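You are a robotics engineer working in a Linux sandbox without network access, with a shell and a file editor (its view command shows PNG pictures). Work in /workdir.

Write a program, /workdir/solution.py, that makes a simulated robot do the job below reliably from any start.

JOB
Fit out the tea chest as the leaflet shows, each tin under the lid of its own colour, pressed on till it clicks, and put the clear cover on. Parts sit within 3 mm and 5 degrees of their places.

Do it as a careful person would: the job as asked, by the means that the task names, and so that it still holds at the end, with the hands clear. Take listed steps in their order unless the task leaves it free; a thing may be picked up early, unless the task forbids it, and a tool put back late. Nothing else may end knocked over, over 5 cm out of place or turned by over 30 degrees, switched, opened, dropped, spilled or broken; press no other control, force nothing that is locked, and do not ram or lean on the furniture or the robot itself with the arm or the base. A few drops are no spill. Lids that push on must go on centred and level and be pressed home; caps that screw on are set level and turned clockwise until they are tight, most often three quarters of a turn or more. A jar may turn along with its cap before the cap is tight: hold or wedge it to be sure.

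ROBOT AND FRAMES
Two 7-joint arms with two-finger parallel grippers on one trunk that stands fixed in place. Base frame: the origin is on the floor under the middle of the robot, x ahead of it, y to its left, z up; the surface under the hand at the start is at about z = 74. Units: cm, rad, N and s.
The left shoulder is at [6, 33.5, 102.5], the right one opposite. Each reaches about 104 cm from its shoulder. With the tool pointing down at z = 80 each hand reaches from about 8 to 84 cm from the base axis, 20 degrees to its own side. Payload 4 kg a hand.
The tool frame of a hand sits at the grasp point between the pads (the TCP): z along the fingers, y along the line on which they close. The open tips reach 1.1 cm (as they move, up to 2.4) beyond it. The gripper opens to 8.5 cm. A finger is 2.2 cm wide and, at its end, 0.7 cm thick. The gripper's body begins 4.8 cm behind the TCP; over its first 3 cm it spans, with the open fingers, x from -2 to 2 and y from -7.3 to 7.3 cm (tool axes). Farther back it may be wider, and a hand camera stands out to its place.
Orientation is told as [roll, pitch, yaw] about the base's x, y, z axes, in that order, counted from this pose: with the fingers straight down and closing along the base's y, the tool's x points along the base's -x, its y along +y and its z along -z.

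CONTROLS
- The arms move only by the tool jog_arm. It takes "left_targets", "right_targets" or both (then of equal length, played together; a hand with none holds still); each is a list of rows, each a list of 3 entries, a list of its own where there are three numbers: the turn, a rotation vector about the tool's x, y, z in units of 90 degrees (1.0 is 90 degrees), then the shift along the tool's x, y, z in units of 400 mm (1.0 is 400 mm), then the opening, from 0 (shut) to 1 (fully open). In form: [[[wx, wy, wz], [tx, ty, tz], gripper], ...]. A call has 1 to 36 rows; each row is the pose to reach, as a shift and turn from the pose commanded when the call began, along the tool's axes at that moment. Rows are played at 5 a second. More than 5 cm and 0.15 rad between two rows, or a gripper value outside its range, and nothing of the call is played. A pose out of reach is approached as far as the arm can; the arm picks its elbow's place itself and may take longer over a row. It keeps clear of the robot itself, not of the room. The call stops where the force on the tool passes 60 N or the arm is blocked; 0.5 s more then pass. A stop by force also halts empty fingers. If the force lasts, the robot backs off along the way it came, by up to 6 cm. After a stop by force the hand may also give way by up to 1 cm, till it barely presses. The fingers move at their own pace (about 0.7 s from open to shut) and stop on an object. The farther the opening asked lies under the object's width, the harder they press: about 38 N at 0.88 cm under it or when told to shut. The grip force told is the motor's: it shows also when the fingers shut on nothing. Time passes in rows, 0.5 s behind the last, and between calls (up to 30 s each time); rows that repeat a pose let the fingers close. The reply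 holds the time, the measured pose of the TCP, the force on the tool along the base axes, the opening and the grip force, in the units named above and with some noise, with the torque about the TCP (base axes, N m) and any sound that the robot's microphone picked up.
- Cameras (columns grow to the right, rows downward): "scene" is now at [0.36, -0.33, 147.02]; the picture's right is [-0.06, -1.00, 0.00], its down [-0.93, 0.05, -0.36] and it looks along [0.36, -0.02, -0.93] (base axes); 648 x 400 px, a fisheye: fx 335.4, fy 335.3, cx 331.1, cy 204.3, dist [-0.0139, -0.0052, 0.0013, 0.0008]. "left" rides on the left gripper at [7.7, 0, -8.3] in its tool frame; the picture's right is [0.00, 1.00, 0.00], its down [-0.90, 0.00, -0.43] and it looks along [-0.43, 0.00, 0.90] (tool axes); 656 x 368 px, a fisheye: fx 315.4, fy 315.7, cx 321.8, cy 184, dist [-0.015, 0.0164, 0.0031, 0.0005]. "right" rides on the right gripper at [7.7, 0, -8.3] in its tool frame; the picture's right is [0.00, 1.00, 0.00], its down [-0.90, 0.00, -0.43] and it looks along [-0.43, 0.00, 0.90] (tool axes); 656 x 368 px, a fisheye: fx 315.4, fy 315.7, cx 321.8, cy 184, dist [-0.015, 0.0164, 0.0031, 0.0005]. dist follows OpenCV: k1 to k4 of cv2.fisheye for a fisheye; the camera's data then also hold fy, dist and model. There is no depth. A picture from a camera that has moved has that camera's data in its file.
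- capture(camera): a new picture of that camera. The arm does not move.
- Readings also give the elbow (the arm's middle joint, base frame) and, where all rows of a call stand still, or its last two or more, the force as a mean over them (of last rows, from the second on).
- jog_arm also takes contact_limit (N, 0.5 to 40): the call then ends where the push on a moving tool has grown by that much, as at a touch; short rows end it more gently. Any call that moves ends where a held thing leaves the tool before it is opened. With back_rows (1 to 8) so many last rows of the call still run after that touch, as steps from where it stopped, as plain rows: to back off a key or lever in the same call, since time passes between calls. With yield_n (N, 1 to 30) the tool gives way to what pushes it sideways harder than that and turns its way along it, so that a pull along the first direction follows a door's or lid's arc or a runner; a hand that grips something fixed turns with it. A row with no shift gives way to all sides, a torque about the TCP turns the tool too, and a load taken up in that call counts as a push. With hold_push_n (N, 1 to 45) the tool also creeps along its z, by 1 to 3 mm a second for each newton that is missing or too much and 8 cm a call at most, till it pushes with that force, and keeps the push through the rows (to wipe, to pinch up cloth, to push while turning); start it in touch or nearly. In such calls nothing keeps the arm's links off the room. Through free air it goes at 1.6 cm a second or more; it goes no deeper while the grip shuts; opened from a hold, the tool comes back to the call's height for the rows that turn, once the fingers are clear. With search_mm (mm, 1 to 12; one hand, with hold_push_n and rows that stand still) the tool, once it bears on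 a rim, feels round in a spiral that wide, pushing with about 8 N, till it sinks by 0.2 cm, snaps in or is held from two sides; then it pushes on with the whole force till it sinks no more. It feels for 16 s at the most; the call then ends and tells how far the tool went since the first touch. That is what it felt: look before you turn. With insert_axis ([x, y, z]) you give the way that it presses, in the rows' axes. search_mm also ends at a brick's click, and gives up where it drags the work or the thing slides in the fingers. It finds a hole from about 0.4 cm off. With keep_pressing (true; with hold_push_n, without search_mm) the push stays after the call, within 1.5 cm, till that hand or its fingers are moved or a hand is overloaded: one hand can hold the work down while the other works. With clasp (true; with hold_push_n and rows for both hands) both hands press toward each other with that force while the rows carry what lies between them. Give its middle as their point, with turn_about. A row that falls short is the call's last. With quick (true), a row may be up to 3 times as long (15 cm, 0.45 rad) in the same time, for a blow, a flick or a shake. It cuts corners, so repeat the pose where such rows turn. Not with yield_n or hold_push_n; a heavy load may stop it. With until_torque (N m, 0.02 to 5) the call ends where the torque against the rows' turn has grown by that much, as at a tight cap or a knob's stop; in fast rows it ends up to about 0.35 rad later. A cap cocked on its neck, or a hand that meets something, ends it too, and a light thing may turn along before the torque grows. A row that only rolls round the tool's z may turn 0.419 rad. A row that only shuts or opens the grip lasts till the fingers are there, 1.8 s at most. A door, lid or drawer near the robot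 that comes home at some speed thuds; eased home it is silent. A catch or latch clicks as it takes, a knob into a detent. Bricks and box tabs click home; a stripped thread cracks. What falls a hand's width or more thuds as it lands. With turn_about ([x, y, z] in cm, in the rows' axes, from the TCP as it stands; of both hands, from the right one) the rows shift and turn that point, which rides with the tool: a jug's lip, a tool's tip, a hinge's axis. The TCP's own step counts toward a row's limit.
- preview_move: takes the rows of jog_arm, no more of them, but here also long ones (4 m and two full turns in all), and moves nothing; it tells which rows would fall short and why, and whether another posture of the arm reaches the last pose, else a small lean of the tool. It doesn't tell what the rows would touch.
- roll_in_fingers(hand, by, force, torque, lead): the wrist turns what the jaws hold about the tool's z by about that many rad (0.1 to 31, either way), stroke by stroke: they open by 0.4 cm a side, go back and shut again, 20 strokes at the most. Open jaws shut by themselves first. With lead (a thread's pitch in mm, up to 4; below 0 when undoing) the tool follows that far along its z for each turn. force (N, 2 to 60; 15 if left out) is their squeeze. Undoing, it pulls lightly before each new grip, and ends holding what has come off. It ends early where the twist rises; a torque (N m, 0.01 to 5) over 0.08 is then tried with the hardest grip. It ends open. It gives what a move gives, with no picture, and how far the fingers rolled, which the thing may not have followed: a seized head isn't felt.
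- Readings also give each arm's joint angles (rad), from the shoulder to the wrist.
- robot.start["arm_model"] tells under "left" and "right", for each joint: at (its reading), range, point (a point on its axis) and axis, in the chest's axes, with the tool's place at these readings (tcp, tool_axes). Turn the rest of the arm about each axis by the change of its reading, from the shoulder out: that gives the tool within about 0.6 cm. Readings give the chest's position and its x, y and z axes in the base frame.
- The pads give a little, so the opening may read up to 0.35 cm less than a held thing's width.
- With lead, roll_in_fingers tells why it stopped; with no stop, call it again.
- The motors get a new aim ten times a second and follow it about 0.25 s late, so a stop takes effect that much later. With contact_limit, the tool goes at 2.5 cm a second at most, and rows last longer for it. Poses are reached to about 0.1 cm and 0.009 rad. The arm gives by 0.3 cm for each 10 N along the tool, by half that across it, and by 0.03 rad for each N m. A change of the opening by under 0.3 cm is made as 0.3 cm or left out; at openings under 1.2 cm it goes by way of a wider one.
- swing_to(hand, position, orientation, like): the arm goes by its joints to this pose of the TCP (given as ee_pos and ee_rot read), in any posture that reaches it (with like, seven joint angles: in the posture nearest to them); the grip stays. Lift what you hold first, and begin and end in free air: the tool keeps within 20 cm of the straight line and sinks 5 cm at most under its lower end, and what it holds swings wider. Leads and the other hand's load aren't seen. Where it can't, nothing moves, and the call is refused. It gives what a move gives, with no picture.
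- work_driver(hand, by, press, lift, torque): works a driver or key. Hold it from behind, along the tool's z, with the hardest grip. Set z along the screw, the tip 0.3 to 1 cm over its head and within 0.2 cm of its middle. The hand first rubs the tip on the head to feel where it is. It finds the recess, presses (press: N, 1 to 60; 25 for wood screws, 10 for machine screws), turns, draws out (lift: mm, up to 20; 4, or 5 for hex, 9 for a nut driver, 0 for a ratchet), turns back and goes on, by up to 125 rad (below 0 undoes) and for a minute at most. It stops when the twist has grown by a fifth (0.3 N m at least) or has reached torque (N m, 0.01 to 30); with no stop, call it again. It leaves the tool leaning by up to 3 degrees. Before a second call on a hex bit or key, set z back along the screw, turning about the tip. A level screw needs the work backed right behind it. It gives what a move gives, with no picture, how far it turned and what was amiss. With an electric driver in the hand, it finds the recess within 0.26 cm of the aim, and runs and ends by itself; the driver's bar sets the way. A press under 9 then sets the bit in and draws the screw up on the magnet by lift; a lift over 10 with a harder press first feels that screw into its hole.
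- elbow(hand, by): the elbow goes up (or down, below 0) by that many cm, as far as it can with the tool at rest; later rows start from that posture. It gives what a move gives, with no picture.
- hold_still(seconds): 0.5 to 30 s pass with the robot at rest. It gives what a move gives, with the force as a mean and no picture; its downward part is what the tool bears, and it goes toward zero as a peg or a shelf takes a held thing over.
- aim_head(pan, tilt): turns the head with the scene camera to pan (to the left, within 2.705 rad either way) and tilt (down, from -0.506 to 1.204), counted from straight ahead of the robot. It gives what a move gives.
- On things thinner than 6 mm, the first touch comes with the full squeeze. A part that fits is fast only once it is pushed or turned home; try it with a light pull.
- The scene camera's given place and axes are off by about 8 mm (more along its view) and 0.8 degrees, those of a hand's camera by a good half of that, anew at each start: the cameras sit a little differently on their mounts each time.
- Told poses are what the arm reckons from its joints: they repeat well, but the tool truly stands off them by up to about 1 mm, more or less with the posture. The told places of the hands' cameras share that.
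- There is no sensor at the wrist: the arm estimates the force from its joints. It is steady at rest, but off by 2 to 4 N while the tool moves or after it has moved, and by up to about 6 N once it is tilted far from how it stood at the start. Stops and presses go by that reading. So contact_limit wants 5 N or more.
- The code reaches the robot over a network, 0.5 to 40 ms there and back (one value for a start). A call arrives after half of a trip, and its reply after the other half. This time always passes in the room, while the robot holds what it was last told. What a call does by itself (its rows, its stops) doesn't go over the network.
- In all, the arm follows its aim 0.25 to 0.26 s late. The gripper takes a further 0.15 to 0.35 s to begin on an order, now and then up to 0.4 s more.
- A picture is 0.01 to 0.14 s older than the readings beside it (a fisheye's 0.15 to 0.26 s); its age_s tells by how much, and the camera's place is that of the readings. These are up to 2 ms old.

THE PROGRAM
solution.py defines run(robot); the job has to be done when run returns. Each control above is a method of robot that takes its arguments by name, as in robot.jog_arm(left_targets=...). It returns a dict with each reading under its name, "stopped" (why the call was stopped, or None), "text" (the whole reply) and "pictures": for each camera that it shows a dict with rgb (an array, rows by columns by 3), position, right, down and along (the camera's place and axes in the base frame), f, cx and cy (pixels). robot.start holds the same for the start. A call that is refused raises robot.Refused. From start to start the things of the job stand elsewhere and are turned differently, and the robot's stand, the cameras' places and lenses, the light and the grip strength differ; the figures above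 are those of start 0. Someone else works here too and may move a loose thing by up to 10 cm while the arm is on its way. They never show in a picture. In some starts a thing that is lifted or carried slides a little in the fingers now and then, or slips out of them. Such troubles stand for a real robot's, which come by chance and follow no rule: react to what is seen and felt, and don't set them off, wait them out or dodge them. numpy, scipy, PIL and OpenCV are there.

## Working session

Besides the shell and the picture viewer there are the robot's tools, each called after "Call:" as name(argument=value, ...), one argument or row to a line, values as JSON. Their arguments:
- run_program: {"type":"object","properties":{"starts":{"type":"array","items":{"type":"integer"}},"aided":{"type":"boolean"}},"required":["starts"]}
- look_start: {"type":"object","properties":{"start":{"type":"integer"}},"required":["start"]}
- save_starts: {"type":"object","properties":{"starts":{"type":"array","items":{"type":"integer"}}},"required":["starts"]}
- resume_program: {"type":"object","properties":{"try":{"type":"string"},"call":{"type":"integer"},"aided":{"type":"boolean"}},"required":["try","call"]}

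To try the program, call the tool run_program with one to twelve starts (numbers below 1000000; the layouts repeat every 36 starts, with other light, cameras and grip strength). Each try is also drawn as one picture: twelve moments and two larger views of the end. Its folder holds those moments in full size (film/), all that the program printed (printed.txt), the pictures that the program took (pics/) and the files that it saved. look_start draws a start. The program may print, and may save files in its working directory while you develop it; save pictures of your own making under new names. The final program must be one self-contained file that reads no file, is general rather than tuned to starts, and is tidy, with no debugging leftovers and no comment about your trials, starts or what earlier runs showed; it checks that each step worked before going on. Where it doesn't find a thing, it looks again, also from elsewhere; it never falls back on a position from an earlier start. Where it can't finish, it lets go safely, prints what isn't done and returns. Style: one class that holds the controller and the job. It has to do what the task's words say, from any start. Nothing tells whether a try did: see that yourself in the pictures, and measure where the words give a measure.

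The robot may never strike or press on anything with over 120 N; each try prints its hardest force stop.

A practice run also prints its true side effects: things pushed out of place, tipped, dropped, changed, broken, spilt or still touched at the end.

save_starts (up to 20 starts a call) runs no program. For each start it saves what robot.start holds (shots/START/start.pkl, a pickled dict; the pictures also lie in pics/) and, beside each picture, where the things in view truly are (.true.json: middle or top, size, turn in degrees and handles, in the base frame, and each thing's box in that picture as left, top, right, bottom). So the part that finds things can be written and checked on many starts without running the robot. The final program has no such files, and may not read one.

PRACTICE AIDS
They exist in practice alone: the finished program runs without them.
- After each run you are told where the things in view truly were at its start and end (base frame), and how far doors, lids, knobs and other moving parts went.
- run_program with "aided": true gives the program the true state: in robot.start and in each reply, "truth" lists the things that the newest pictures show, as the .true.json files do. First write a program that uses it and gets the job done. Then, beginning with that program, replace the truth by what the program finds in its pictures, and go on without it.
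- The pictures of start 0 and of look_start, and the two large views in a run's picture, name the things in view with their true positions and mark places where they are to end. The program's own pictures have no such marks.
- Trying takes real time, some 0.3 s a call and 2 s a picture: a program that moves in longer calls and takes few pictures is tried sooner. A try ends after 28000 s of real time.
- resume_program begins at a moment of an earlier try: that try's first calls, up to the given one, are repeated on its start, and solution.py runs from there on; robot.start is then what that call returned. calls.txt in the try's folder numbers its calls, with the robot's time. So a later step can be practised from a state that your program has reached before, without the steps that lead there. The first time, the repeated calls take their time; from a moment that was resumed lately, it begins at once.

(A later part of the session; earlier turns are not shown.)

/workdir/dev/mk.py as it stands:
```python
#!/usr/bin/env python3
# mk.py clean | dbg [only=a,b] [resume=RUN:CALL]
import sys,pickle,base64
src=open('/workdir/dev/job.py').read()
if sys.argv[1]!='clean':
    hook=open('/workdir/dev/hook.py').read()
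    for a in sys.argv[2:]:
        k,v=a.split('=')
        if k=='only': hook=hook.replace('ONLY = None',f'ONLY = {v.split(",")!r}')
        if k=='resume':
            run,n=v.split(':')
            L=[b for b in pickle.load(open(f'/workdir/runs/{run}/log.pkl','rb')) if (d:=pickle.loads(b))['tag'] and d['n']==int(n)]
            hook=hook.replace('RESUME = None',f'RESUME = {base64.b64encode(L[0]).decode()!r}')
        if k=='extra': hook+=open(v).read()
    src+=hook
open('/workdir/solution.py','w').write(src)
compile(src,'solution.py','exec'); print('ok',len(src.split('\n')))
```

```bash
cd /workdir; sed -n 1272,1655p dev/job.py
```

```text
    def release(self, hand, pose):
        """Let go of the part at this pose, and draw the fingers up and away."""
        part, self.held[hand] = self.held[hand], None
        part.pose = pose
        self.set_opening(hand, part.grasp.width + (0.4 if part.kind == "scoop" else 1.0))
        self.move(hand, self.within_reach(hand, self.raised(self.tool(hand), 3.5)), step=1.2)

    def unhandiness(self, points, hands):
        """How far each point is out of easy reach of the nearest of these hands, or near the table's edge."""
        reach = np.min([norm(points[..., :2] - SHOULDER[:2] * (1, SIDE[hand]), axis=-1) for hand in hands], 0)
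        brink = np.maximum(0, np.abs(points - self.table)[..., :2] - TABLE_HALF + 12).sum(-1)
        return 0.4 * np.maximum(0, np.abs(reach - 50) - 14) + brink

    def free_place(self, hand, part, attitude, tried):
        """A pose on the bare table, away from those tried, where the hand can set the part down in this attitude."""
        spots = np.insert(self.spots(2.5), 2, TABLE, axis=1)
        points = self.apply(attitude, self.skin(SOLIDS[part.kind], 0.7)[:, :3])
        scenery = self.scenery(part) + [(pose, SOLIDS[part.kind]) for pose in tried]
        bulk = np.r_[self.bulk(hand), self.hand_points(part.grasp.width + 2)]
        room = self.clearance(spots + 0.3 * UP, scenery) - norm(points[:, :2], axis=1).max()
        costs = (np.maximum(0, 6 - room) + 3 * self.unhandiness(spots, [hand])
                 + 0.05 * norm(spots - self.chest.pose[:3, 3], axis=1))
        now = self.twist(hand, self.tool(hand))
        options = []
        for k, yaw in itertools.product(np.argsort(costs)[:12], CIRCLE):
            pose = self.frame(*spots[k] - points[:, 2].min() * UP, yaw) @ attitude
            tool = self.holding(part, pose)
            cramped = max(0, 2.5 - self.clearance(self.apply(tool, bulk), scenery).min())
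            twist = self.twist(hand, tool)
            options.append((costs[k] + 5 * cramped + self.reach_cost(hand, tool, 5)
                            + 0.15 * abs(twist - now) + 0.2 * abs(twist - PI), pose))
        return min(options, key=lambda option: option[0])[1]

    def put_down(self, hand):
        """Set the held part down on the table, upright if the grip allows that."""
        part, attitude, tried = self.held[hand], np.eye(4), []
        if not part.grasp.upright:
            attitude[:3, :3] = (TOOL_DOWN @ part.grip)[:3, :3]
        while self.holds(hand):
            pose = self.free_place(hand, part, attitude, tried)
            tried.append(pose)
            self.travel(hand, self.holding(part, pose, 4.5))
            if self.holds(hand):
                self.move(hand, self.holding(part, pose, -1.0), step=0.4, contact_limit=12)
            if self.holds(hand) and (self.height_over(part, pose) < 1.5 or len(tried) > 3):
                self.release(hand, pose)

    # ---------------------------------------------------------------- setting a fallen part up again

    def pinches(self, part):
        """Ways to hold a part from any side, each with how much it is to be avoided."""
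        x, _, half, thick, _, low, high = SOLIDS[part.kind][0]
        if part.kind in ROUND:
            heights, width = ((1.3, 2.6, 4.3), 5.05) if part.kind == "tin" else ((0.65,), 5.5)
            high = SOLIDS[part.kind][-1][6]
            groups = [([self.frame(z=z, yaw=yaw) for z in heights for yaw in CIRCLE], width, 0)]
            xs, short_of_axis = [0], 2.2
        else:
            xs, z, short_of_axis = x + np.linspace(-1, 1, 7) * (half - 1.2), (low + high) / 2, 0
            heights = (z - 0.8, z + 0.8) if part.kind in HALF_LENGTH else (z,)
            groups = [([self.frame(x, 0, z, yaw) for x in xs for z in heights for yaw in (0, PI)], 2 * thick, 0)]
        if part is not self.cover:
            groups.append(([self.frame(x, 0, (low + high) / 2, roll=s * PI / 2) for x in xs for s in (-1, 1)],
                           high - low, short_of_axis))
        leans = [self.frame(pitch=lean) for lean in CIRCLE]
        for (lines, width, back), bite in itertools.product(groups, (0.15, 0.4, 0.8, 1.3)):
            hand = self.hand_points(width)
            reach = self.frame(z=self.tip(width) - bite + back) @ TOOL_DOWN
            for line, lean in itertools.product(lines, leans):
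                pose = line @ lean @ reach
                upright = (abs(pose[2, 1]) < 0.1 and pose[2, 2] < -0.45
                           and self.apply(pose, hand)[:, 2].min() > 0.1)
                yield SimpleNamespace(pose=pose, width=width, upright=upright, direct=False,
                                      cost=2 * (1.3 - bite) + back / 2 + 0.1 * abs(line[0, 3]))

    def room(self, tools, points, scenery):
        """For each pose of a tool, how free these points of it are, there and on the way in."""
        points = np.vstack([points - back * UP for back in (0, 2.5, 5)])
        world = np.einsum("nij,pj->npi", tools[:, :3, :3], points) + tools[:, None, :3, 3]
        return self.clearance(world, scenery).min(1), world[..., 2].min(1) - TABLE

    def surroundings(self, part):
        return [s for s in self.scenery(part) if self.clearance(part.pose[:3, 3], [s]) < 26]

    @staticmethod
    def misses(part, pick):
        """How often about this grasp has missed the part where it lies."""
        return sum(np.abs(pick - missed).max() < 0.8 for missed in part.missed)

    def plan_fetch(self, part):
        """The best hand and pinch for lifting a part as it lies, with the plan to hand it over if need be.

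        Gives None if no pinch has room and is in reach.
        """
        scenery, hopeless = self.surroundings(part), HOPELESS + 2 * len(part.missed)
        options = []
        for width, group in itertools.groupby(self.pinches(part), lambda grasp: grasp.width):
            ways = []
            for grasp, tilt in itertools.product(group, (0, 0.25, 0.5) if width < 1.5 else (0,)):
                pick = part.pose @ grasp.pose
                if pick[2, 2] < -0.45 and tilt < abs(pick[2, 1]) + 0.15:
                    pick = self.turned(pick, (self.tip(width) - 0.3) * UP, 0, 0, np.copysign(tilt, pick[2, 1]))
                    ways.append((grasp, pick, grasp.cost + 4 * (not grasp.upright) + 6 * tilt))
            picks = np.array([way[1] for way in ways]).reshape(-1, 4, 4)
            shut, above = self.room(picks, self.hand_points(width), scenery)
            for gap in (1.2, 2.4):
                points = self.hand_points(width + gap)
                room = np.minimum(shut, self.room(picks, points, scenery)[0])
                own = self.room(picks, points, [(part.pose, SOLIDS[part.kind])])[0]
                extras = (4 * np.maximum(0, 0.8 - room) + 30 * np.maximum(0, 0.1 - np.minimum(room, own))
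                          + 60 * np.maximum(0, 0.05 - above) + 3 * (1 + picks[:, 2, 2]) + 1.5 * (gap < 2))
                options += [SimpleNamespace(cost=cost + extra, hand=hand, pick=pick, grasp=grasp,
                                            opening=width + gap, passing=None)
                            for (grasp, pick, cost), extra in zip(ways, extras) for hand in SIDE
                            if cost + extra < hopeless and norm(self.to_wrist(hand, pick)) < REACH_MAX + 1]
        plans = sorted(options, key=lambda plan: plan.cost)[:800]
        for plan in plans:
            plan.cost += (self.reach_cost(plan.hand, plan.pick, 5) + 3 * self.misses(part, plan.pick)
                          + 0.01 * norm(self.to_wrist(plan.hand, plan.pick)))
        tried = []
        for plan in sorted((plan for plan in plans if plan.cost < hopeless), key=lambda plan: plan.cost):
            if plan.grasp.upright:
                tried.append(plan)
                break
            if len(tried) < 6 and all(np.abs(plan.pick - other.pick).max() > 0.9 for other in tried):
                plan.passing = self.plan_passing(plan.hand, part, plan.grasp)
                plan.cost += plan.passing.cost
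                tried.append(plan)
        return min(tried, key=lambda plan: plan.cost, default=None)

    def sweeps(self, points, scenery):
        """For a part with these points: level shifts toward free room in easy reach, each with its cost."""
        lengths = np.arange(0, 9.1, 0.5)
        for angle in CIRCLE:
            way = np.array([np.cos(angle), np.sin(angle), 0])
            track = points + lengths[:, None, None] * way
            room = self.clearance(track, scenery)
            squeeze = np.maximum.accumulate(np.maximum(0, min(room[0].min(), 0) - room.min(1)))
            costs = (2 * np.maximum(0, 4 - room) + self.unhandiness(track, SIDE)).mean(1)
            costs += 15 * squeeze + 0.05 * lengths + 2 * np.maximum(0, 3 - lengths) - costs[0]
            yield costs.min(), way, lengths[costs.argmin()]

    def plan_shove(self, part):
        """The best hand, first pose and shift for pushing a part with the shut fingertips."""
        scenery, own = self.surroundings(part), [(part.pose, SOLIDS[part.kind])]
        points, fingers = self.apply(part.pose, self.skin(own[0][1], 0.8)[:, :3]), self.hand_points(0)
        middle = points.mean(0)
        stances = [(hand, abs(lean), self.touching(
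            self.frame(yaw=self.bearing(hand, middle), pitch=-lean) @ self.frame(yaw=twist) @ TOOL_DOWN, 0))
            for hand in SIDE for lean in (-0.35, 0, 0.35, 0.7, 1.0) for twist in (PI / 2, PI, -PI / 2)]
        options = []
        for cost, way, length in sorted(self.sweeps(points, scenery), key=lambda sweep: sweep[0])[:12]:
            across = (points - middle) @ np.cross(UP, way)
            for aside, height, back in itertools.product((0, -0.4, 0.4, -0.8, 0.8), (0.1, 0.5, 0.8), (2, 3.5)):
                lane = points[np.abs(across - aside * across.max()) < 0.9]
                level = max(lane[:, 2].min() + height * np.ptp(lane[:, 2]), TABLE + 0.15)
                lane = lane[lane[:, 2] > min(level, lane[:, 2].max() - 0.1)]
                start = self.frame(*lane[(lane @ way).argmin(), :2] - back * way[:2], level)
                shift = self.frame(*(length + back - 1) * way)
                options += [SimpleNamespace(cost=cost + 2 * abs(aside) + 2 * lean + height + 0.2 * back, hand=hand,
                                            start=start @ pose, shift=shift) for hand, lean, pose in stances]
        best = None
        for plan in sorted(options, key=lambda option: option.cost):
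            if best and plan.cost > best.cost:
                break
            plan.cost += (5 * max(self.strain(plan.hand, pose) for pose in (plan.start, plan.shift @ plan.start))
                          + 3 * self.misses(part, plan.start))
            if not best or plan.cost < best.cost:
                descent = self.apply(plan.start, fingers) + np.arange(0, 7, 1.5)[:, None, None] * UP
                track = descent[0] + np.linspace(0, 1, 9)[:, None, None] * plan.shift[:3, 3]
                room = min(self.clearance(descent, scenery + own).min(), self.clearance(track, scenery).min())
                plan.cost += 3 * max(0, 1 - room) + 20 * max(0, 0.2 - room)
                best = plan if not best or plan.cost < best.cost else best
        return best

    def shove(self, part):
        """Push a part that cannot be taken where it lies."""
        plan = self.plan_shove(part)
        hand, start = plan.hand, plan.start
        self.take_over(hand)
        self.opening[hand] = 0
        part.missed.append(start)
        if self.travel(hand, self.raised(start, 4)) and self.move(hand, start, step=0.5, contact_limit=10):
            self.move(hand, plan.shift @ start, step=0.4, contact_limit=10)
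            part.pose = self.frame(*(self.tool(hand) - start)[:3, 3] * (0.8, 0.8, 0)) @ part.pose
        self.move(hand, self.within_reach(hand, self.frame(*4 * UP - 0.2 * plan.shift[:3, 3]) @ self.tool(hand)))

    def plan_passing(self, giver, part, given):
        """How and where the other hand takes over a part that is held by the given grasp, to stand it up."""
        taker = "left" if giver == "right" else "right"
        obstacles = [(given.pose, self.hand_solids(given.width + 1) + HAND_BODY)]
        grasps = [grasp for grasp in self.pinches(part) if grasp.upright]
        width, poses = grasps[0].width, np.array([grasp.pose for grasp in grasps])
        points = np.r_[self.hand_points(width), self.skin(self.hand_solids(width + 2.4) + HAND_BODY, 3)[:, :3]]
        costs = 4 * np.maximum(0, 1.5 - self.room(poses, points, obstacles)[0]) + 3 * (1 + poses[:, 2, 2])
        costs += 10 * np.maximum(0, poses[:, :3, 2] @ given.pose[:3, 2] - 0.1) + [g.cost for g in grasps]
        options = []
        for k in np.argsort(costs)[:16]:
            tools = {giver: given.pose, taker: poses[k]}
            apart = (tools["right"] - tools["left"])[:3, 2]
            facing = np.eye(4)
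            facing[:3, :3] = Rotation.align_vectors([(0, 1, 0)], [apart])[0].as_matrix()
            hull = np.vstack([self.apply(tool, points[::4]) for tool in tools.values()])
            for x, pitch in itertools.product((44, 56), CIRCLE):
                pose = self.frame(x, 0, 0, 0, pitch) @ facing
                pose = self.raised(pose, CLEAR + 1 - self.apply(pose, hull)[:, 2].min())
                cost = costs[k] + 0.1 * (pose[2, 3] - CLEAR)
                for hand, tool in tools.items():
                    cost += (5 * self.strain(hand, pose @ tool) + 0.3 * abs(self.twist(hand, pose @ tool) - PI)
                             + 3 * max(0, (pose @ tool)[2, 2] + 0.3))
                options.append(SimpleNamespace(cost=cost, hand=taker, pick=pose @ poses[k], grasp=grasps[k],
                                               opening=width + 2.4, pose=pose))
        return min(options, key=lambda option: option.cost)

    def hand_over(self, giver, part, plan):
        """Pass the part to the other hand; gives the hand that has it afterwards."""
        if not self.travel(giver, plan.pose @ inv(part.grip)) or not self.holds(giver):
            return giver
        part.pose, opening = self.tool(giver) @ part.grip, part.grasp.width + 1.6
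        if not self.grab(part, plan, plan.pick @ self.frame(z=-9)):
            part.pose = None
            self.park(plan.hand)
            return giver
        self.held[giver] = None
        self.set_opening(giver, opening)
        self.move(giver, self.tool(giver) @ self.frame(z=-9), step=1.0)
        self.park(giver)
        return plan.hand

    def recover(self, part):
        """Find a part that may lie anyhow; unless it stands in its place, the rack or the open, stand it up."""
        self.find_fallen(part)
        middle = self.middle(part)
        at_home = inv(self.chest.pose @ part.home) @ part.pose
        lined_up = abs(at_home[0, 0]) if part.kind in ("short", "cover") else at_home[0, 0]
        if (norm(self.apply(at_home, middle) - middle) < 0.6 and at_home[2, 2] > 0.98
                and (part.kind in ROUND or lined_up > 0.98) and part.kind != "lid" and part.doubt != "wrong"):
            part.pose = self.chest.pose @ part.home @ self.frame(*at_home[:2, 3], 0, self.figures(at_home)[3])
            part.stage = "done" if part.doubt == "unseen" else "placed"
            return
        x, y, z, yaw, _, _ = self.figures(part.pose)
        in_rack = part.kind in HALF_LENGTH and norm(self.rack.pose[:2, 3] - (x, y)) < 6
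        floor, leeway = (TABLE + RACK_FLOOR, 4) if in_rack else (TABLE, 1)
        if part.pose[2, 2] > 1 - 0.001 * leeway and abs(z - floor) < 0.1 * leeway and len(part.missed) % 3 < 2:
            part.pose, part.stage = self.frame(x, y, floor, yaw), "ready"
            return
        plan = self.plan_fetch(part) if len(part.missed) % 3 < 2 else None
        if not plan:
            self.shove(part)
            return
        hand = plan.hand
        self.take_over(hand)
        if self.pick(part, plan, plan.pick @ self.frame(z=-5)):
            if plan.passing:
                hand = self.hand_over(hand, part, plan.passing)
            if self.holds(hand):
                self.put_down(hand)
            self.park(hand)

    # ---------------------------------------------------------------- putting in place

    def measure_grip(self, view, part):
        """Find how far the part has sunk or tipped in the fingers; gives whether it was seen."""
        held = view.tool @ part.grip
        tips = self.apply(view.tool, (self.tip(part.grasp.width) - 0.5) * UP)
        pivot = inv(held) @ self.frame(*tips, self.yaw(view.tool))
        best, most = held, 0.5
        for sunk in (0,) if part is self.scoop else (0, 0.5, 1.0):
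            pose, share, _ = self.fit([view], part, self.raised(held, -sunk),
                                      (0.015, 0.2, 0.15, 0, 0.01, 0), (10, 6, 4, 4), pivot)
            if share > most:
                best, most = pose, share + 0.15
        part.grip[[0, 2]] = (inv(view.tool) @ best)[[0, 2]]
        return most > 0.5

    def measure_chest(self, views):
        """Refine the chest's pose; gives whether the pictures show it where it was."""
        pose, share = self.fit_level(views, self.chest, self.chest.pose, (4, 3, 2.5, 2))
        if share > 0.5:
            self.note(self.chest, pose)
        return share > 0.5

    def line_up(self, hand, part):
        """Hold the part over its place and measure both; gives the pose to bring it to, or None."""
        def effort(home):
            pose = self.chest.pose @ home @ inv(part.grip)
            twist = self.twist(hand, pose)
            return self.reach_cost(hand, pose, 5) + 0.15 * (abs(twist - now) + abs(twist - PI))

        now = self.twist(hand, self.tool(hand))
        home, chest_seen = min(self.homes(part), key=effort), False
        for attempt in range(4):
            hover = self.raised(self.chest.pose @ home @ inv(part.grip), DEPTH[part.kind] + 2.5 + 1.5 * attempt)
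            if part.kind in ("lid", "cover"):
                hover = self.raised(hover, 1.0) @ self.frame(x=-3.0 if part.kind == "lid" else 5.0)
            self.travel(hand, self.within_reach(hand, hover))
            if not self.holds(hand):
                break
            view = self.look(hand)
            seen = part.kind in HALF_LENGTH or self.measure_grip(view, part)
            chest_seen = self.measure_chest([self.past_load(view)]) or chest_seen
            target = self.chest.pose @ home
            if part.kind == "lid" and chest_seen:
                tin = self.tins[part.colour]
                pose, share = self.fit_level([view], tin, tin.pose)
                tin.pose, seen = (pose, seen) if share > SEEN else (tin.pose, False)
                target[:2, 3] = tin.pose[:2, 3]
            if not chest_seen:
                chest_seen = self.find_anywhere(hand, self.chest)
            elif seen or attempt > 1 and part.jams:
                return target
        part.jams += self.held[hand] is not None
        return None

    def holding(self, part, pose, height=0.0, shift=0.0):
        """The tool's pose with the held part this high over a pose, and shifted along its length."""
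        return self.raised(pose @ self.frame(shift), height) @ inv(part.grip)

    def height_over(self, part, pose):
        return (self.tool(part.hand) - self.holding(part, pose))[2, 3]

    def lower(self, part, target, depth):
        """Bring the held part straight down to the target; a divider goes to and fro where it enters slots."""
        sway = min(0.1 + 0.05 * part.jams, 0.2)
        poses = [self.holding(part, target, depth + (1.6 if part.kind in HALF_LENGTH else 0.6))]
        for entry in ENTRIES.get(part.kind, ()):
            poses += self.line(poses[-1], self.holding(part, target, entry + 0.1), 0.4)
            poses += [self.holding(part, target, entry + 0.1 - 0.06 * k, sway * np.sin(k * PI / 4))
                      for k in range(1, 13)]
        poses += self.line(poses[-1], self.holding(part, target, -0.03 if part is self.scoop else -0.3), 0.4)
        if self.move(part.hand, poses[0], step=1.2, rest=1):
            self.jog(part.hand, poses[1:], contact_limit=8)

    def work_home(self, divider, target):
        """Push the long divider on, to and fro, if a notch has caught; pulled out, it would take the chest along."""
        for sway in (0.2, 0.25, 0.3):
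            height = self.height_over(divider, target)
            if 0.25 < height < JAMMED["long"] and self.holds(divider.hand):
                self.jog(divider.hand, [self.holding(divider, target, z, sway * np.sin(k * PI / 4))
                                        for k, z in enumerate(np.arange(height, -0.4, -0.04))], contact_limit=22)

    def touching(self, pose, point):
        """The tool's pose, shifted so that the lowest of the shut fingertips is at this point."""
        tips = self.apply(pose, self.hand_points(0))
        return self.frame(*point - tips[tips[:, 2] < tips[:, 2].min() + 0.15].mean(0)) @ pose

    def press(self, hand, lid):
        """Press a lid home with the shut fingertips; gives whether it clicked or will sink no further.

        The push slants toward the shoulder, since the arm gives outward under it.
        """
        touch = self.touching(self.tool(hand), self.apply(lid.pose, 1.3 * UP))
        outward = self.to_wrist(hand, touch)[:2] / norm(self.to_wrist(hand, touch)[:2])
        self.set_opening(hand, 0)
        self.move(hand, self.raised(touch, 0.4), step=1.0, rest=1)
        self.move(hand, self.frame(*-0.9 * outward, -4.9) @ touch, step=0.155, contact_limit=38)
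        home = self.clicked or self.state["stopped"] and abs(self.tool(hand)[2, 3] - touch[2, 3]) < 0.25
        self.move(hand, self.raised(touch, 4), step=1.0)
        return bool(home)

    def place(self, hand, part):
        """Carry the part to the chest and put it in; if it jams, take it out again."""
        target = self.line_up(hand, part)
        if target is None:
            return
        self.clicked = False
        self.lower(part, target, DEPTH[part.kind])
        if part.kind == "long":
            self.work_home(part, target)
        if not self.holds(hand):
            return
        if self.height_over(part, target) > JAMMED[part.kind]:
            self.move(hand, self.holding(part, target, DEPTH[part.kind] + 6), step=1.0)
            part.jams += 1
            if part.jams % 2 == 0:
                part.stage = "astray"
            return
        self.release(hand, self.chest.pose @ part.home if part is self.scoop else target)
        part.fast = part.kind == "lid" and (self.press(hand, part) or self.press(hand, part))
        part.stage = "placed" if part.fast or part.kind != "lid" else "astray"

    # ---------------------------------------------------------------- checking
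```

```bash
cd /workdir; python3 dev/mk.py clean; grep -nE "truth|pickle|open\(|import os|imwrite" solution.py; awk 'length>120' solution.py | wc -l; cmp solution.py dev/job.py && echo same
```

```text
ok 1845
0
same
```

Call:
run_program(
  starts=[1008,1009,1010,1011,1012,1013,1014,1015,1016,1017,1018,1019],
  aided=false,
)

```text
start 1008: the program ran to its end; ended at 660 s after 369 calls; force stops 0; side effects: none; picture: runs/051_start1008/film.png
truly, at the start (base frame, cm): tea chest middle [50.7, 1.6, 76.1], turned -79.0 degrees; short divider middle [61.6, 26.9, 77.5], turned -91.0 degrees; short divider middle [64.6, 26.9, 77.5], turned -91.0 degrees; short divider middle [67.6, 26.8, 77.5], turned -91.0 degrees; long divider middle [70.6, 26.7, 77.5], turned -91.0 degrees; red tea tin middle [56.3, 53.4, 76.6], turned -92.0 degrees; green tea tin middle [30.5, 16.1, 76.6], turned 10.0 degrees; yellow tea tin middle [28.3, 41.0, 76.6], turned 19.0 degrees; blue tea tin middle [50.2, 34.6, 76.6], turned -108.0 degrees; white tea tin middle [54.9, 22.3, 76.6], turned 67.0 degrees; purple tea tin middle [56.4, 44.7, 76.6], turned 112.0 degrees; tea scoop middle [69.8, 6.8, 75.1], turned -161.0 degrees; clear chest cover middle [79.7, -35.7, 77.0], turned 78.0 degrees; red tin lid middle [45.9, -39.9, 74.6], turned -133.0 degrees; green tin lid middle [62.5, -49.6, 74.6], turned 58.0 degrees; yellow tin lid middle [41.2, -23.0, 74.6], turned 61.0 degrees
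truly, at the end (base frame, cm): tea chest middle [50.7, 1.6, 76.1], turned -79.0 degrees; short divider middle [49.6, 7.1, 76.4], turned -169.0 degrees; short divider middle [50.9, 0.7, 76.4], turned -169.0 degrees; short divider middle [52.1, -5.6, 76.4], turned -169.0 degrees; long divider middle [50.3, 3.5, 76.4], turned -79.0 degrees; red tea tin middle [52.2, 10.9, 77.3], turned -134.0 degrees; green tea tin middle [53.5, 4.5, 77.3], turned 13.0 degrees; yellow tea tin middle [54.8, -1.8, 77.3], turned -40.0 degrees; blue tea tin middle [45.8, 9.7, 77.3], turned -138.0 degrees; white tea tin middle [47.1, 3.3, 77.3], turned 50.0 degrees; purple tea tin middle [48.4, -3.1, 77.3], turned 58.0 degrees; tea scoop middle [52.7, -8.3, 75.8], turned -79.0 degrees; clear chest cover middle [50.8, 1.6, 79.8], turned 101.0 degrees; red tin lid middle [52.3, 10.9, 79.7], turned -87.0 degrees; green tin lid middle [53.5, 4.5, 79.6], turned 106.0 degrees; yellow tin lid middle [54.8, -1.8, 79.6], turned 77.0 degrees
The tea chest is fitted out.

start 1009: the program ran to its end; ended at 689 s after 376 calls; force stops 0; side effects: none; picture: runs/051_start1009/film.png
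truly, at the start (base frame, cm): tea chest middle [45.4, -6.9, 76.1], turned 16.0 degrees; short divider middle [71.4, 27.2, 77.5], turned -91.0 degrees; short divider middle [74.4, 27.1, 77.5], turned -91.0 degrees; short divider middle [77.4, 27.1, 77.5], turned -91.0 degrees; long divider middle [80.4, 27.1, 77.5], turned -91.0 degrees; red tea tin middle [62.9, 19.9, 76.6], turned 146.0 degrees; green tea tin middle [36.4, 13.2, 76.6], turned -74.0 degrees; yellow tea tin middle [47.6, 21.4, 76.6], turned 11.0 degrees; blue tea tin middle [46.3, 37.4, 76.6], turned -65.0 degrees; white tea tin middle [60.8, 37.8, 76.6], turned 45.0 degrees; purple tea tin middle [77.3, 5.8, 76.6], turned -143.0 degrees; tea scoop middle [71.7, -5.6, 75.1], turned 114.0 degrees; clear chest cover middle [83.3, -39.6, 77.0], turned -110.0 degrees; red tin lid middle [60.7, -46.4, 74.6], turned 47.0 degrees; green tin lid middle [62.5, -35.9, 74.6], turned -64.0 degrees; yellow tin lid middle [54.8, -26.4, 74.6], turned -87.0 degrees
truly, at the end (base frame, cm): tea chest middle [45.4, -6.9, 76.1], turned 16.0 degrees; short divider middle [40.1, -8.5, 76.4], turned 106.0 degrees; short divider middle [46.3, -6.7, 76.4], turned -74.0 degrees; short divider middle [52.6, -4.9, 76.4], turned -74.0 degrees; long divider middle [43.7, -7.5, 76.4], turned 16.0 degrees; red tea tin middle [36.2, -6.4, 77.3], turned 106.0 degrees; green tea tin middle [42.3, -4.5, 77.3], turned -88.0 degrees; yellow tea tin middle [48.6, -2.7, 77.3], turned -20.0 degrees; blue tea tin middle [37.9, -12.6, 77.3], turned -122.0 degrees; white tea tin middle [44.2, -10.7, 77.3], turned -15.0 degrees; purple tea tin middle [50.4, -9.0, 77.3], turned -165.0 degrees; tea scoop middle [55.1, -4.1, 75.8],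 turned 16.0 degrees; clear chest cover middle [45.5, -7.0, 79.8], turned 17.0 degrees; red tin lid middle [36.2, -6.4, 79.6], turned 110.0 degrees; green tin lid middle [42.3, -4.5, 79.6], turned -23.0 degrees; yellow tin lid middle [48.6, -2.7, 79.6], turned -56.0 degrees
The tea chest is fitted out.

start 1010: the program ran to its end; ended at 712 s after 392 calls; force stops 0; side effects: none; picture: runs/051_start1010/film.png
truly, at the start (base frame, cm): tea chest middle [56.7, 1.7, 76.1], turned -91.0 degrees; short divider middle [59.9, 35.2, 77.5], turned -90.0 degrees; short divider middle [62.9, 35.2, 77.5], turned -90.0 degrees; short divider middle [65.9, 35.2, 77.5], turned -90.0 degrees; long divider middle [68.9, 35.3, 77.5], turned -90.0 degrees; red tea tin middle [47.1, 23.6, 76.6], turned 65.0 degrees; green tea tin middle [71.2, 11.4, 76.6], turned 95.0 degrees; yellow tea tin middle [32.4, 32.0, 76.6], turned 28.0 degrees; blue tea tin middle [35.5, 12.5, 76.6], turned -63.0 degrees; white tea tin middle [74.0, 2.0, 76.6], turned 16.0 degrees; purple tea tin middle [41.9, 39.3, 76.6], turned 105.0 degrees; tea scoop middle [61.4, -18.1, 75.1], turned 47.0 degrees; clear chest cover middle [79.5, -40.1, 77.0], turned 153.0 degrees; red tin lid middle [39.7, -33.2, 74.6], turned 17.0 degrees; green tin lid middle [48.4, -41.4, 74.6], turned 162.0 degrees; yellow tin lid middle [49.5, -18.5, 74.6], turned -90.0 degrees
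truly, at the end (base frame, cm): tea chest middle [56.7, 1.7, 76.1], turned -91.0 degrees; short divider middle [56.9, 7.2, 76.4], turned 179.0 degrees; short divider middle [56.8, 0.7, 76.4], turned 179.0 degrees; short divider middle [56.7, -5.8, 76.4], turned 179.0 degrees; long divider middle [56.8, 3.4, 76.4], turned -91.0 degrees; red tea tin middle [60.2, 10.4, 77.3], turned 55.0 degrees; green tea tin middle [60.0, 4.0, 77.3], turned 90.0 degrees; yellow tea tin middle [60.0, -2.5, 77.3], turned -10.0 degrees; blue tea tin middle [53.7, 10.6, 77.3], turned -49.0 degrees; white tea tin middle [53.5, 4.1, 77.3], turned 25.0 degrees; purple tea tin middle [53.5, -2.5, 77.3], turned 68.0 degrees; tea scoop middle [56.4, -8.5, 75.8], turned -91.0 degrees; clear chest cover middle [56.8, 1.6, 79.8], turned 89.0 degrees; red tin lid middle [60.2, 10.4, 79.6], turned 54.0 degrees; green tin lid middle [60.0, 4.0, 79.6], turned -149.0 degrees; yellow tin lid middle [60.0, -2.5, 79.6], turned -97.0 degrees
The tea chest is fitted out.

start 1011: the program ran to its end; ended at 714 s after 396 calls; force stops 0; side effects: none; picture: runs/051_start1011/film.png
truly, at the start (base frame, cm): tea chest middle [58.0, 3.4, 76.1], turned -95.0 degrees; short divider middle [64.0, 31.8, 77.5], turned -90.0 degrees; short divider middle [67.0, 31.8, 77.5], turned -90.0 degrees; short divider middle [70.0, 31.8, 77.5], turned -90.0 degrees; long divider middle [73.0, 31.8, 77.5], turned -90.0 degrees; red tea tin middle [38.0, 7.6, 76.6], turned 20.0 degrees; green tea tin middle [57.2, 25.6, 76.6], turned -174.0 degrees; yellow tea tin middle [28.4, 24.9, 76.6], turned -15.0 degrees; blue tea tin middle [47.0, 52.6, 76.6], turned 179.0 degrees; white tea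 tin middle [54.1, 38.7, 76.6], turned 176.0 degrees; purple tea tin middle [40.8, 22.5, 76.6], turned -12.0 degrees; tea scoop middle [72.4, -3.2, 75.1], turned -4.0 degrees; clear chest cover middle [74.4, -35.6, 77.0], turned 93.0 degrees; red tin lid middle [58.8, -28.3, 74.6], turned 83.0 degrees; green tin lid middle [49.1, -33.8, 74.6], turned -132.0 degrees; yellow tin lid middle [36.6, -3.5, 74.6], turned -103.0 degrees
truly, at the end (base frame, cm): tea chest middle [58.0, 3.4, 76.1], turned -95.0 degrees; short divider middle [58.5, 9.0, 76.4], turned 175.0 degrees; short divider middle [57.9, 2.5, 76.4], turned -5.0 degrees; short divider middle [57.4, -4.0, 76.4], turned 175.0 degrees; long divider middle [58.2, 5.3, 76.4], turned -95.0 degrees; red tea tin middle [62.1, 12.0, 77.3], turned 30.0 degrees; green tea tin middle [61.6, 5.6, 77.3], turned 163.0 degrees; yellow tea tin middle [61.0, -1.0, 77.3], turned -34.0 degrees; blue tea tin middle [55.4, 12.5, 77.3], turned 131.0 degrees; white tea tin middle [55.0, 6.1, 77.3], turned 139.0 degrees; purple tea tin middle [54.5, -0.3, 77.3], turned -25.0 degrees; tea scoop middle [57.2, -6.7, 75.8], turned -95.0 degrees; clear chest cover middle [58.1, 3.5, 79.8], turned 85.0 degrees; red tin lid middle [62.1, 12.0, 79.6], turned 154.0 degrees; green tin lid middle [61.6, 5.6, 79.6], turned -93.0 degrees; yellow tin lid middle [61.0, -1.0, 79.6], turned -117.0 degrees
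The tea chest is fitted out.

start 1012: the program ran to its end; ended at 663 s after 359 calls; force stops 0; side effects: none; picture: runs/051_start1012/film.png
truly, at the start (base frame, cm): tea chest middle [62.5, -3.0, 76.1], turned -90.0 degrees; short divider middle [71.1, 22.8, 77.5], turned -90.0 degrees; short divider middle [74.1, 22.8, 77.5], turned -90.0 degrees; short divider middle [77.1, 22.7, 77.5], turned -90.0 degrees; long divider middle [80.1, 22.7, 77.5], turned -90.0 degrees; red tea tin middle [63.9, 36.8, 76.6], turned 146.0 degrees; green tea tin middle [61.0, 26.0, 76.6], turned 156.0 degrees; yellow tea tin middle [44.8, 47.5, 76.6], turned -56.0 degrees; blue tea tin middle [53.6, 38.2, 76.6], turned -126.0 degrees; white tea tin middle [40.3, 23.1, 76.6], turned -76.0 degrees; purple tea tin middle [42.1, 5.1, 76.6], turned -145.0 degrees; tea scoop middle [53.4, -26.6, 75.1], turned -10.0 degrees; clear chest cover middle [84.4, -40.9, 77.0], turned -18.0 degrees; red tin lid middle [47.9, -45.5, 74.6], turned -4.0 degrees; green tin lid middle [59.6, -48.5, 74.6], turned -84.0 degrees; yellow tin lid middle [42.6, -3.8, 74.6], turned -107.0 degrees
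truly, at the end (base frame, cm): tea chest middle [62.5, -3.0, 76.1], turned -90.0 degrees; short divider middle [62.5, 2.6, 76.4], turned -180.0 degrees; short divider middle [62.5, -3.9, 76.4], turned -180.0 degrees; short divider middle [62.5, -10.4, 76.4], turned -180.0 degrees; long divider middle [62.6, -1.2, 76.4], turned -90.0 degrees; red tea tin middle [65.8, 5.9, 77.3], turned 118.0 degrees; green tea tin middle [65.9, -0.6, 77.3], turned 144.0 degrees; yellow tea tin middle [65.8, -7.1, 77.3], turned -114.0 degrees; blue tea tin middle [59.4, 5.9, 77.3], turned -170.0 degrees; white tea tin middle [59.3, -0.7, 77.3], turned -96.0 degrees; purple tea tin middle [59.4, -7.2, 77.3], turned -141.0 degrees; tea scoop middle [62.5, -13.1, 75.8], turned -90.0 degrees; clear chest cover middle [62.5, -2.9, 79.8], turned 90.0 degrees; red tin lid middle [65.8, 5.9, 79.6], turned 49.0 degrees; green tin lid middle [65.9, -0.6, 79.6], turned -49.0 degrees; yellow tin lid middle [65.8, -7.1, 79.6], turned -122.0 degrees
The tea chest is fitted out.

start 1013: the program ran to its end; ended at 670 s after 370 calls; force stops 0; side effects: none; picture: runs/051_start1013/film.png
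truly, at the start (base frame, cm): tea chest middle [57.5, 2.0, 76.1], turned -90.0 degrees; short divider middle [66.0, 32.0, 77.5], turned -90.0 degrees; short divider middle [69.0, 32.0, 77.5], turned -90.0 degrees; short divider middle [72.0, 32.0, 77.5], turned -90.0 degrees; long divider middle [75.0, 32.0, 77.5], turned -90.0 degrees; red tea tin middle [62.7, 51.5, 76.6], turned 27.0 degrees; green tea tin middle [42.2, 14.6, 76.6], turned -139.0 degrees; yellow tea tin middle [40.7, 42.4, 76.6], turned -76.0 degrees; blue tea tin middle [84.8, 38.9, 76.6], turned 132.0 degrees; white tea tin middle [53.2, 31.8, 76.6], turned 19.0 degrees; purple tea tin middle [61.2, 20.3, 76.6], turned -81.0 degrees; tea scoop middle [70.8, 2.3, 75.1], turned -26.0 degrees; clear chest cover middle [80.0, -40.4, 77.0], turned -2.0 degrees; red tin lid middle [45.0, -46.5, 74.6], turned -10.0 degrees; green tin lid middle [57.9, -29.5, 74.6], turned 41.0 degrees; yellow tin lid middle [44.1, 1.9, 74.6], turned -87.0 degrees
truly, at the end (base frame, cm): tea chest middle [57.5, 2.0, 76.1], turned -90.0 degrees; short divider middle [57.6, 7.6, 76.4], turned 180.0 degrees; short divider middle [57.5, 1.1, 76.4], turned 180.0 degrees; short divider middle [57.5, -5.4, 76.4], turned 180.0 degrees; long divider middle [57.6, 3.9, 76.4], turned -90.0 degrees; green tea tin middle [60.7, 4.4, 77.3], turned -143.0 degrees; yellow tea tin middle [60.7, -2.3, 77.3], turned -125.0 degrees; blue tea tin middle [54.3, 10.9, 77.3], turned 113.0 degrees; white tea tin middle [54.3, 4.4, 77.3], turned -3.0 degrees; purple tea tin middle [54.3, -2.2, 77.3], turned -99.0 degrees; tea scoop middle [57.4, -8.1, 75.8], turned -90.0 degrees; clear chest cover middle [57.6, 2.1, 79.8], turned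 90.0 degrees; red tin lid middle [60.9, 10.9, 79.6], turned 45.0 degrees; green tin lid middle [60.7, 4.4, 79.6], turned 66.0 degrees; yellow tin lid middle [60.7, -2.3, 79.7], turned -112.0 degrees; blue tin lid middle [54.3, 10.9, 79.6], turned -33.0 degrees
The tea chest is fitted out.

start 1014: the program ran to its end; ended at 715 s after 389 calls; force stops 0; side effects: none; picture: runs/051_start1014/film.png
truly, at the start (base frame, cm): tea chest middle [57.4, 2.1, 76.1], turned -86.0 degrees; short divider middle [66.2, 25.3, 77.5], turned -87.0 degrees; short divider middle [69.2, 25.5, 77.5], turned -87.0 degrees; short divider middle [72.2, 25.7, 77.5], turned -87.0 degrees; long divider middle [75.2, 25.8, 77.5], turned -87.0 degrees; red tea tin middle [72.4, -0.9, 76.6], turned 39.0 degrees; green tea tin middle [44.4, 44.4, 76.6], turned -113.0 degrees; yellow tea tin middle [66.7, 43.0, 76.6], turned -179.0 degrees; blue tea tin middle [38.2, 24.7, 76.6], turned 83.0 degrees; white tea tin middle [40.5, 15.5, 76.6], turned -103.0 degrees; purple tea tin middle [57.2, 27.9, 76.6], turned -75.0 degrees; tea scoop middle [83.3, 38.6, 75.1], turned 88.0 degrees; clear chest cover middle [78.9, -35.1, 77.0], turned -40.0 degrees; red tin lid middle [51.5, -46.4, 74.6], turned 28.0 degrees; green tin lid middle [29.8, -26.3, 74.6], turned -57.0 degrees; yellow tin lid middle [46.2, -22.3, 74.6], turned 178.0 degrees
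truly, at the end (base frame, cm): tea chest middle [57.4, 2.1, 76.1], turned -86.0 degrees; short divider middle [57.0, 7.7, 76.4], turned -176.0 degrees; short divider middle [57.4, 1.3, 76.4], turned -176.0 degrees; short divider middle [57.8, -5.2, 76.4], turned -176.0 degrees; long divider middle [57.2, 4.1, 76.4], turned -86.0 degrees; green tea tin middle [60.5, 4.6, 77.3], turned -160.0 degrees; blue tea tin middle [53.7, 10.8, 77.3], turned 77.0 degrees; purple tea tin middle [54.5, -2.2, 77.3], turned -108.0 degrees; tea scoop middle [58.0, -8.0, 75.8], turned -86.0 degrees; clear chest cover middle [57.4, 2.1, 79.8], turned -86.0 degrees; red tin lid middle [60.0, 11.2, 79.6], turned 73.0 degrees; green tin lid middle [60.5, 4.6, 79.6], turned -12.0 degrees; yellow tin lid middle [61.0, -1.7, 79.6], turned -176.0 degrees; blue tin lid middle [53.7, 10.8, 79.6], turned -47.0 degrees; white tin lid middle [54.0, 4.2, 79.6], turned -90.0 degrees; purple tin lid middle [54.5, -2.2, 79.6], turned -159.0 degrees
The tea chest is fitted out.

start 1015: the program ran to its end; ended at 752 s after 399 calls; force stops 0; side effects: none; picture: runs/051_start1015/film.png
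truly, at the start (base frame, cm): tea chest middle [48.6, 3.4, 76.1], turned 174.0 degrees; short divider middle [63.2, 34.4, 77.5], turned -95.0 degrees; short divider middle [66.2, 34.1, 77.5], turned -95.0 degrees; short divider middle [69.2, 33.9, 77.5], turned -95.0 degrees; long divider middle [72.2, 33.6, 77.5], turned -95.0 degrees; red tea tin middle [47.4, 36.1, 76.6], turned -40.0 degrees; green tea tin middle [39.0, 19.9, 76.6], turned 119.0 degrees; yellow tea tin middle [88.5, 38.3, 76.6], turned 72.0 degrees; blue tea tin middle [38.1, 47.2, 76.6], turned -76.0 degrees; white tea tin middle [55.1, 26.8, 76.6], turned 96.0 degrees; purple tea tin middle [62.2, 51.2, 76.6], turned -115.0 degrees; tea scoop middle [70.1, 11.3, 75.1], turned -22.0 degrees; clear chest cover middle [81.0, -25.0, 77.0], turned 12.0 degrees; red tin lid middle [52.2, -30.2, 74.6], turned -84.0 degrees; green tin lid middle [61.3, -22.7, 74.6], turned 103.0 degrees; yellow tin lid middle [54.6, -40.9, 74.6], turned -173.0 degrees
truly, at the end (base frame, cm): tea chest middle [48.6, 3.4, 76.1], turned 174.0 degrees; short divider middle [54.1, 2.9, 76.4], turned -96.0 degrees; short divider middle [47.6, 3.5, 76.4], turned -96.0 degrees; short divider middle [41.2, 4.2, 76.4], turned -96.0 degrees; long divider middle [50.5, 3.2, 76.4], turned 174.0 degrees; red tea tin middle [57.1, -0.8, 77.3], turned -84.0 degrees; green tea tin middle [50.7, 0.0, 77.3], turned 110.0 degrees; yellow tea tin middle [44.1, 0.6, 77.3], turned -37.0 degrees; blue tea tin middle [57.8, 5.7, 77.3], turned -128.0 degrees; white tea tin middle [51.4, 6.4, 77.3], turned 68.0 degrees; purple tea tin middle [45.0, 7.0, 77.3], turned -168.0 degrees; tea scoop middle [38.5, 4.5, 75.8], turned 174.0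 degrees; clear chest cover middle [48.6, 3.5, 79.8], turned -6.0 degrees; red tin lid middle [57.1, -0.8, 79.6], turned -51.0 degrees; green tin lid middle [50.7, 0.0, 79.6], turned 120.0 degrees; yellow tin lid middle [44.1, 0.6, 79.6], turned -132.0 degrees
The tea chest is fitted out.

start 1016: the program ran to its end; ended at 763 s after 414 calls; force stops 0; side effects: none; picture: runs/051_start1016/film.png
truly, at the start (base frame, cm): tea chest middle [57.5, 2.0, 76.1], turned -90.0 degrees; short divider middle [62.2, 34.7, 77.5], turned -117.0 degrees; short divider middle [64.9, 33.4, 77.5], turned -117.0 degrees; short divider middle [67.6, 32.1, 77.5], turned -117.0 degrees; long divider middle [70.3, 30.7, 77.5], turned -117.0 degrees; red tea tin middle [43.7, 12.7, 76.6], turned 34.0 degrees; green tea tin middle [33.5, 13.5, 76.6], turned 46.0 degrees; yellow tea tin middle [81.7, 33.3, 76.6], turned 32.0 degrees; blue tea tin middle [46.0, 35.3, 76.6], turned 127.0 degrees; white tea tin middle [34.9, -1.4, 76.6], turned -129.0 degrees; purple tea tin middle [49.6, 49.0, 76.6], turned 8.0 degrees; tea scoop middle [72.4, 10.5, 75.1], turned -39.0 degrees; clear chest cover middle [76.5, -34.6, 77.0], turned -122.0 degrees; red tin lid middle [38.7, -42.3, 74.6], turned 94.0 degrees; green tin lid middle [47.9, -41.2, 74.6], turned 2.0 degrees; yellow tin lid middle [41.4, -24.0, 74.6], turned 14.0 degrees
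truly, at the end (base frame, cm): tea chest middle [57.5, 2.0, 76.1], turned -90.0 degrees; short divider middle [57.5, 7.6, 76.4], turned 180.0 degrees; short divider middle [57.5, 1.1, 76.4], turned 180.0 degrees; short divider middle [57.5, -5.4, 76.4], turned -180.0 degrees; long divider middle [57.6, 3.9, 76.4], turned -90.0 degrees; red tea tin middle [60.9, 10.8, 77.3], turned 36.0 degrees; green tea tin middle [60.8, 4.4, 77.3], turned 54.0 degrees; yellow tea tin middle [60.8, -2.2, 77.3], turned -12.0 degrees; blue tea tin middle [54.2, 10.9, 77.3], turned 95.0 degrees; white tea tin middle [54.3, 4.4, 77.3], turned -146.0 degrees; purple tea tin middle [54.3, -2.2, 77.3], turned -41.0 degrees; tea scoop middle [57.5, -8.3, 75.8], turned -89.0 degrees; clear chest cover middle [57.6, 2.0, 79.8], turned -90.0 degrees; red tin lid middle [60.9, 10.8, 79.6], turned 145.0 degrees; green tin lid middle [60.8, 4.4, 79.6], turned 42.0 degrees; yellow tin lid middle [60.8, -2.2, 79.6], turned 36.0 degrees
The tea chest is fitted out.

start 1017: the program ran to its end; ended at 977 s after 474 calls; force stops 0; side effects: none; picture: runs/051_start1017/film.png
truly, at the start (base frame, cm): tea chest middle [61.9, 0.3, 76.1], turned -92.0 degrees; short divider middle [71.0, 32.0, 77.5], turned -90.0 degrees; short divider middle [74.0, 32.0, 77.5], turned -90.0 degrees; short divider middle [77.0, 32.0, 77.5], turned -90.0 degrees; long divider middle [80.0, 32.0, 77.5], turned -90.0 degrees; red tea tin middle [57.0, 23.0, 76.6], turned -93.0 degrees; green tea tin middle [47.5, -2.5, 76.6], turned 180.0 degrees; yellow tea tin middle [71.7, 50.8, 76.6], turned -171.0 degrees; blue tea tin middle [59.5, 46.1, 76.6], turned -66.0 degrees; white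 tea tin middle [47.1, 12.0, 76.6], turned -57.0 degrees; purple tea tin middle [41.7, 29.3, 76.6], turned 16.0 degrees; tea scoop middle [77.0, 8.9, 75.1], turned 74.0 degrees; clear chest cover middle [86.3, -36.3, 77.0], turned -137.0 degrees; red tin lid middle [53.1, -42.1, 74.6], turned -136.0 degrees; green tin lid middle [75.8, -13.3, 74.6], turned 40.0 degrees; yellow tin lid middle [65.5, -41.2, 74.6], turned -163.0 degrees
truly, at the end (base frame, cm): tea chest middle [61.9, 0.3, 76.1], turned -92.0 degrees; short divider middle [62.1, 5.9, 76.4], turned 178.0 degrees; short divider middle [61.6, -7.0, 76.4], turned 178.0 degrees; long divider middle [62.0, 2.2, 76.4], turned -92.0 degrees; red tea tin middle [65.6, 9.1, 77.3], turned -114.0 degrees; green tea tin middle [65.2, 2.6, 77.3], turned 168.0 degrees; white tea tin middle [58.8, 2.9, 77.3], turned -51.0 degrees; tea scoop middle [61.4, -9.8, 75.8], turned -92.0 degrees; clear chest cover middle [62.0, 0.3, 79.8], turned -92.0 degrees; red tin lid middle [65.6, 9.1, 79.7], turned -94.0 degrees; green tin lid middle [65.2, 2.6, 79.6], turned 66.0 degrees; yellow tin lid middle [65.1, -3.9, 79.6], turned -135.0 degrees; blue tin lid middle [59.0, 9.3, 79.6], turned -31.0 degrees; white tin lid middle [58.8, 2.9, 79.6], turned 32.0 degrees; purple tin lid middle [58.6, -3.7, 79.6], turned 84.0 degrees; drip grid middle [56.5, -72.0, 75.3], turned -90.0 degrees
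The tea chest is fitted out.

start 1018: the program ran to its end; ended at 673 s after 365 calls; force stops 0; side effects: none; picture: runs/051_start1018/film.png
truly, at the start (base frame, cm): tea chest middle [40.8, -3.4, 76.1], turned 178.0 degrees; short divider middle [70.8, 26.5, 77.5], turned -96.0 degrees; short divider middle [73.8, 26.2, 77.5], turned -96.0 degrees; short divider middle [76.7, 25.9, 77.5], turned -96.0 degrees; long divider middle [79.7, 25.5, 77.5], turned -96.0 degrees; red tea tin middle [51.7, 27.9, 76.6], turned 19.0 degrees; green tea tin middle [59.9, 18.8, 76.6], turned 70.0 degrees; yellow tea tin middle [50.9, 12.0, 76.6], turned 147.0 degrees; blue tea tin middle [41.9, 34.9, 76.6], turned -80.0 degrees; white tea tin middle [63.3, 36.5, 76.6], turned 145.0 degrees; purple tea tin middle [72.3, 11.4, 76.6], turned 97.0 degrees; tea scoop middle [67.0, 0.0, 75.1], turned 117.0 degrees; clear chest cover middle [83.3, -32.7, 77.0], turned 7.0 degrees; red tin lid middle [56.1, -33.8, 74.6], turned -60.0 degrees; green tin lid middle [62.2, -20.4, 74.6], turned 84.0 degrees; yellow tin lid middle [38.5, -22.2, 74.6], turned 106.0 degrees
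truly, at the end (base frame, cm): tea chest middle [40.8, -3.4, 76.1], turned 178.0 degrees; short divider middle [46.4, -3.6, 76.4], turned -92.0 degrees; short divider middle [39.9, -3.4, 76.4], turned -92.0 degrees; short divider middle [33.4, -3.1, 76.4], turned 88.0 degrees; long divider middle [42.7, -3.5, 76.4], turned 178.0 degrees; red tea tin middle [49.6, -7.0, 77.3], turned -28.0 degrees; green tea tin middle [43.0, -6.7, 77.3], turned 33.0 degrees; yellow tea tin middle [36.6, -6.5, 77.3], turned 126.0 degrees; blue tea tin middle [49.9, -0.5, 77.3], turned -122.0 degrees; white tea tin middle [43.4, -0.2, 77.3], turned 100.0 degrees; purple tea tin middle [36.8, 0.0, 77.3], turned 71.0 degrees; tea scoop middle [30.6, -3.0, 75.8], turned 178.0 degrees; clear chest cover middle [40.8, -3.4, 79.8], turned -2.0 degrees; red tin lid middle [49.6, -7.0, 79.6], turned -31.0 degrees; green tin lid middle [43.0, -6.7, 79.6], turned 106.0 degrees; yellow tin lid middle [36.6, -6.5, 79.6], turned 118.0 degrees
The tea chest is fitted out.

start 1019: the program ran to its end; ended at 654 s after 363 calls; force stops 0; side effects: none; picture: runs/051_start1019/film.png
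truly, at the start (base frame, cm): tea chest middle [44.1, -11.7, 76.1], turned -179.0 degrees; short divider middle [56.2, 20.9, 77.5], turned -112.0 degrees; short divider middle [59.0, 19.7, 77.5], turned -112.0 degrees; short divider middle [61.7, 18.6, 77.5], turned -112.0 degrees; long divider middle [64.5, 17.5, 77.5], turned -112.0 degrees; red tea tin middle [67.0, 40.7, 76.6], turned 94.0 degrees; green tea tin middle [73.9, 10.1, 76.6], turned -96.0 degrees; yellow tea tin middle [40.9, 13.8, 76.6], turned 79.0 degrees; blue tea tin middle [42.4, 38.7, 76.6], turned 100.0 degrees; white tea tin middle [51.7, 3.8, 76.6], turned -58.0 degrees; purple tea tin middle [37.3, 26.5, 76.6], turned 91.0 degrees; tea scoop middle [68.7, -1.1, 75.1], turned 12.0 degrees; clear chest cover middle [79.6, -47.1, 77.0], turned -106.0 degrees; red tin lid middle [55.0, -26.1, 74.6], turned -147.0 degrees; green tin lid middle [35.1, -43.1, 74.6], turned -112.0 degrees; yellow tin lid middle [71.0, -16.4, 74.6], turned 158.0 degrees
truly, at the end (base frame, cm): tea chest middle [44.1, -11.7, 76.1], turned -179.0 degrees; short divider middle [49.7, -11.7, 76.4], turned 91.0 degrees; short divider middle [43.2, -11.7, 76.4], turned -89.0 degrees; short divider middle [36.7, -11.8, 76.4], turned -89.0 degrees; long divider middle [46.0, -11.7, 76.4], turned -179.0 degrees; red tea tin middle [53.1, -14.9, 77.3], turned 42.0 degrees; green tea tin middle [46.4, -14.9, 77.3], turned -135.0 degrees; yellow tea tin middle [40.1, -15.1, 77.3], turned 55.0 degrees; blue tea tin middle [52.9, -8.4, 77.3], turned 52.0 degrees; white tea tin middle [46.5, -8.5, 77.3], turned -69.0 degrees; purple tea tin middle [39.9, -8.5, 77.3], turned 53.0 degrees; tea scoop middle [34.1, -11.9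, 75.8], turned -179.0 degrees; clear chest cover middle [44.1, -11.8, 79.8], turned 1.0 degrees; red tin lid middle [53.1, -14.9, 79.6], turned -158.0 degrees; green tin lid middle [46.4, -14.9, 79.6], turned -85.0 degrees; yellow tin lid middle [40.1, -15.1, 79.6], turned 173.0 degrees
The tea chest is fitted out.
```

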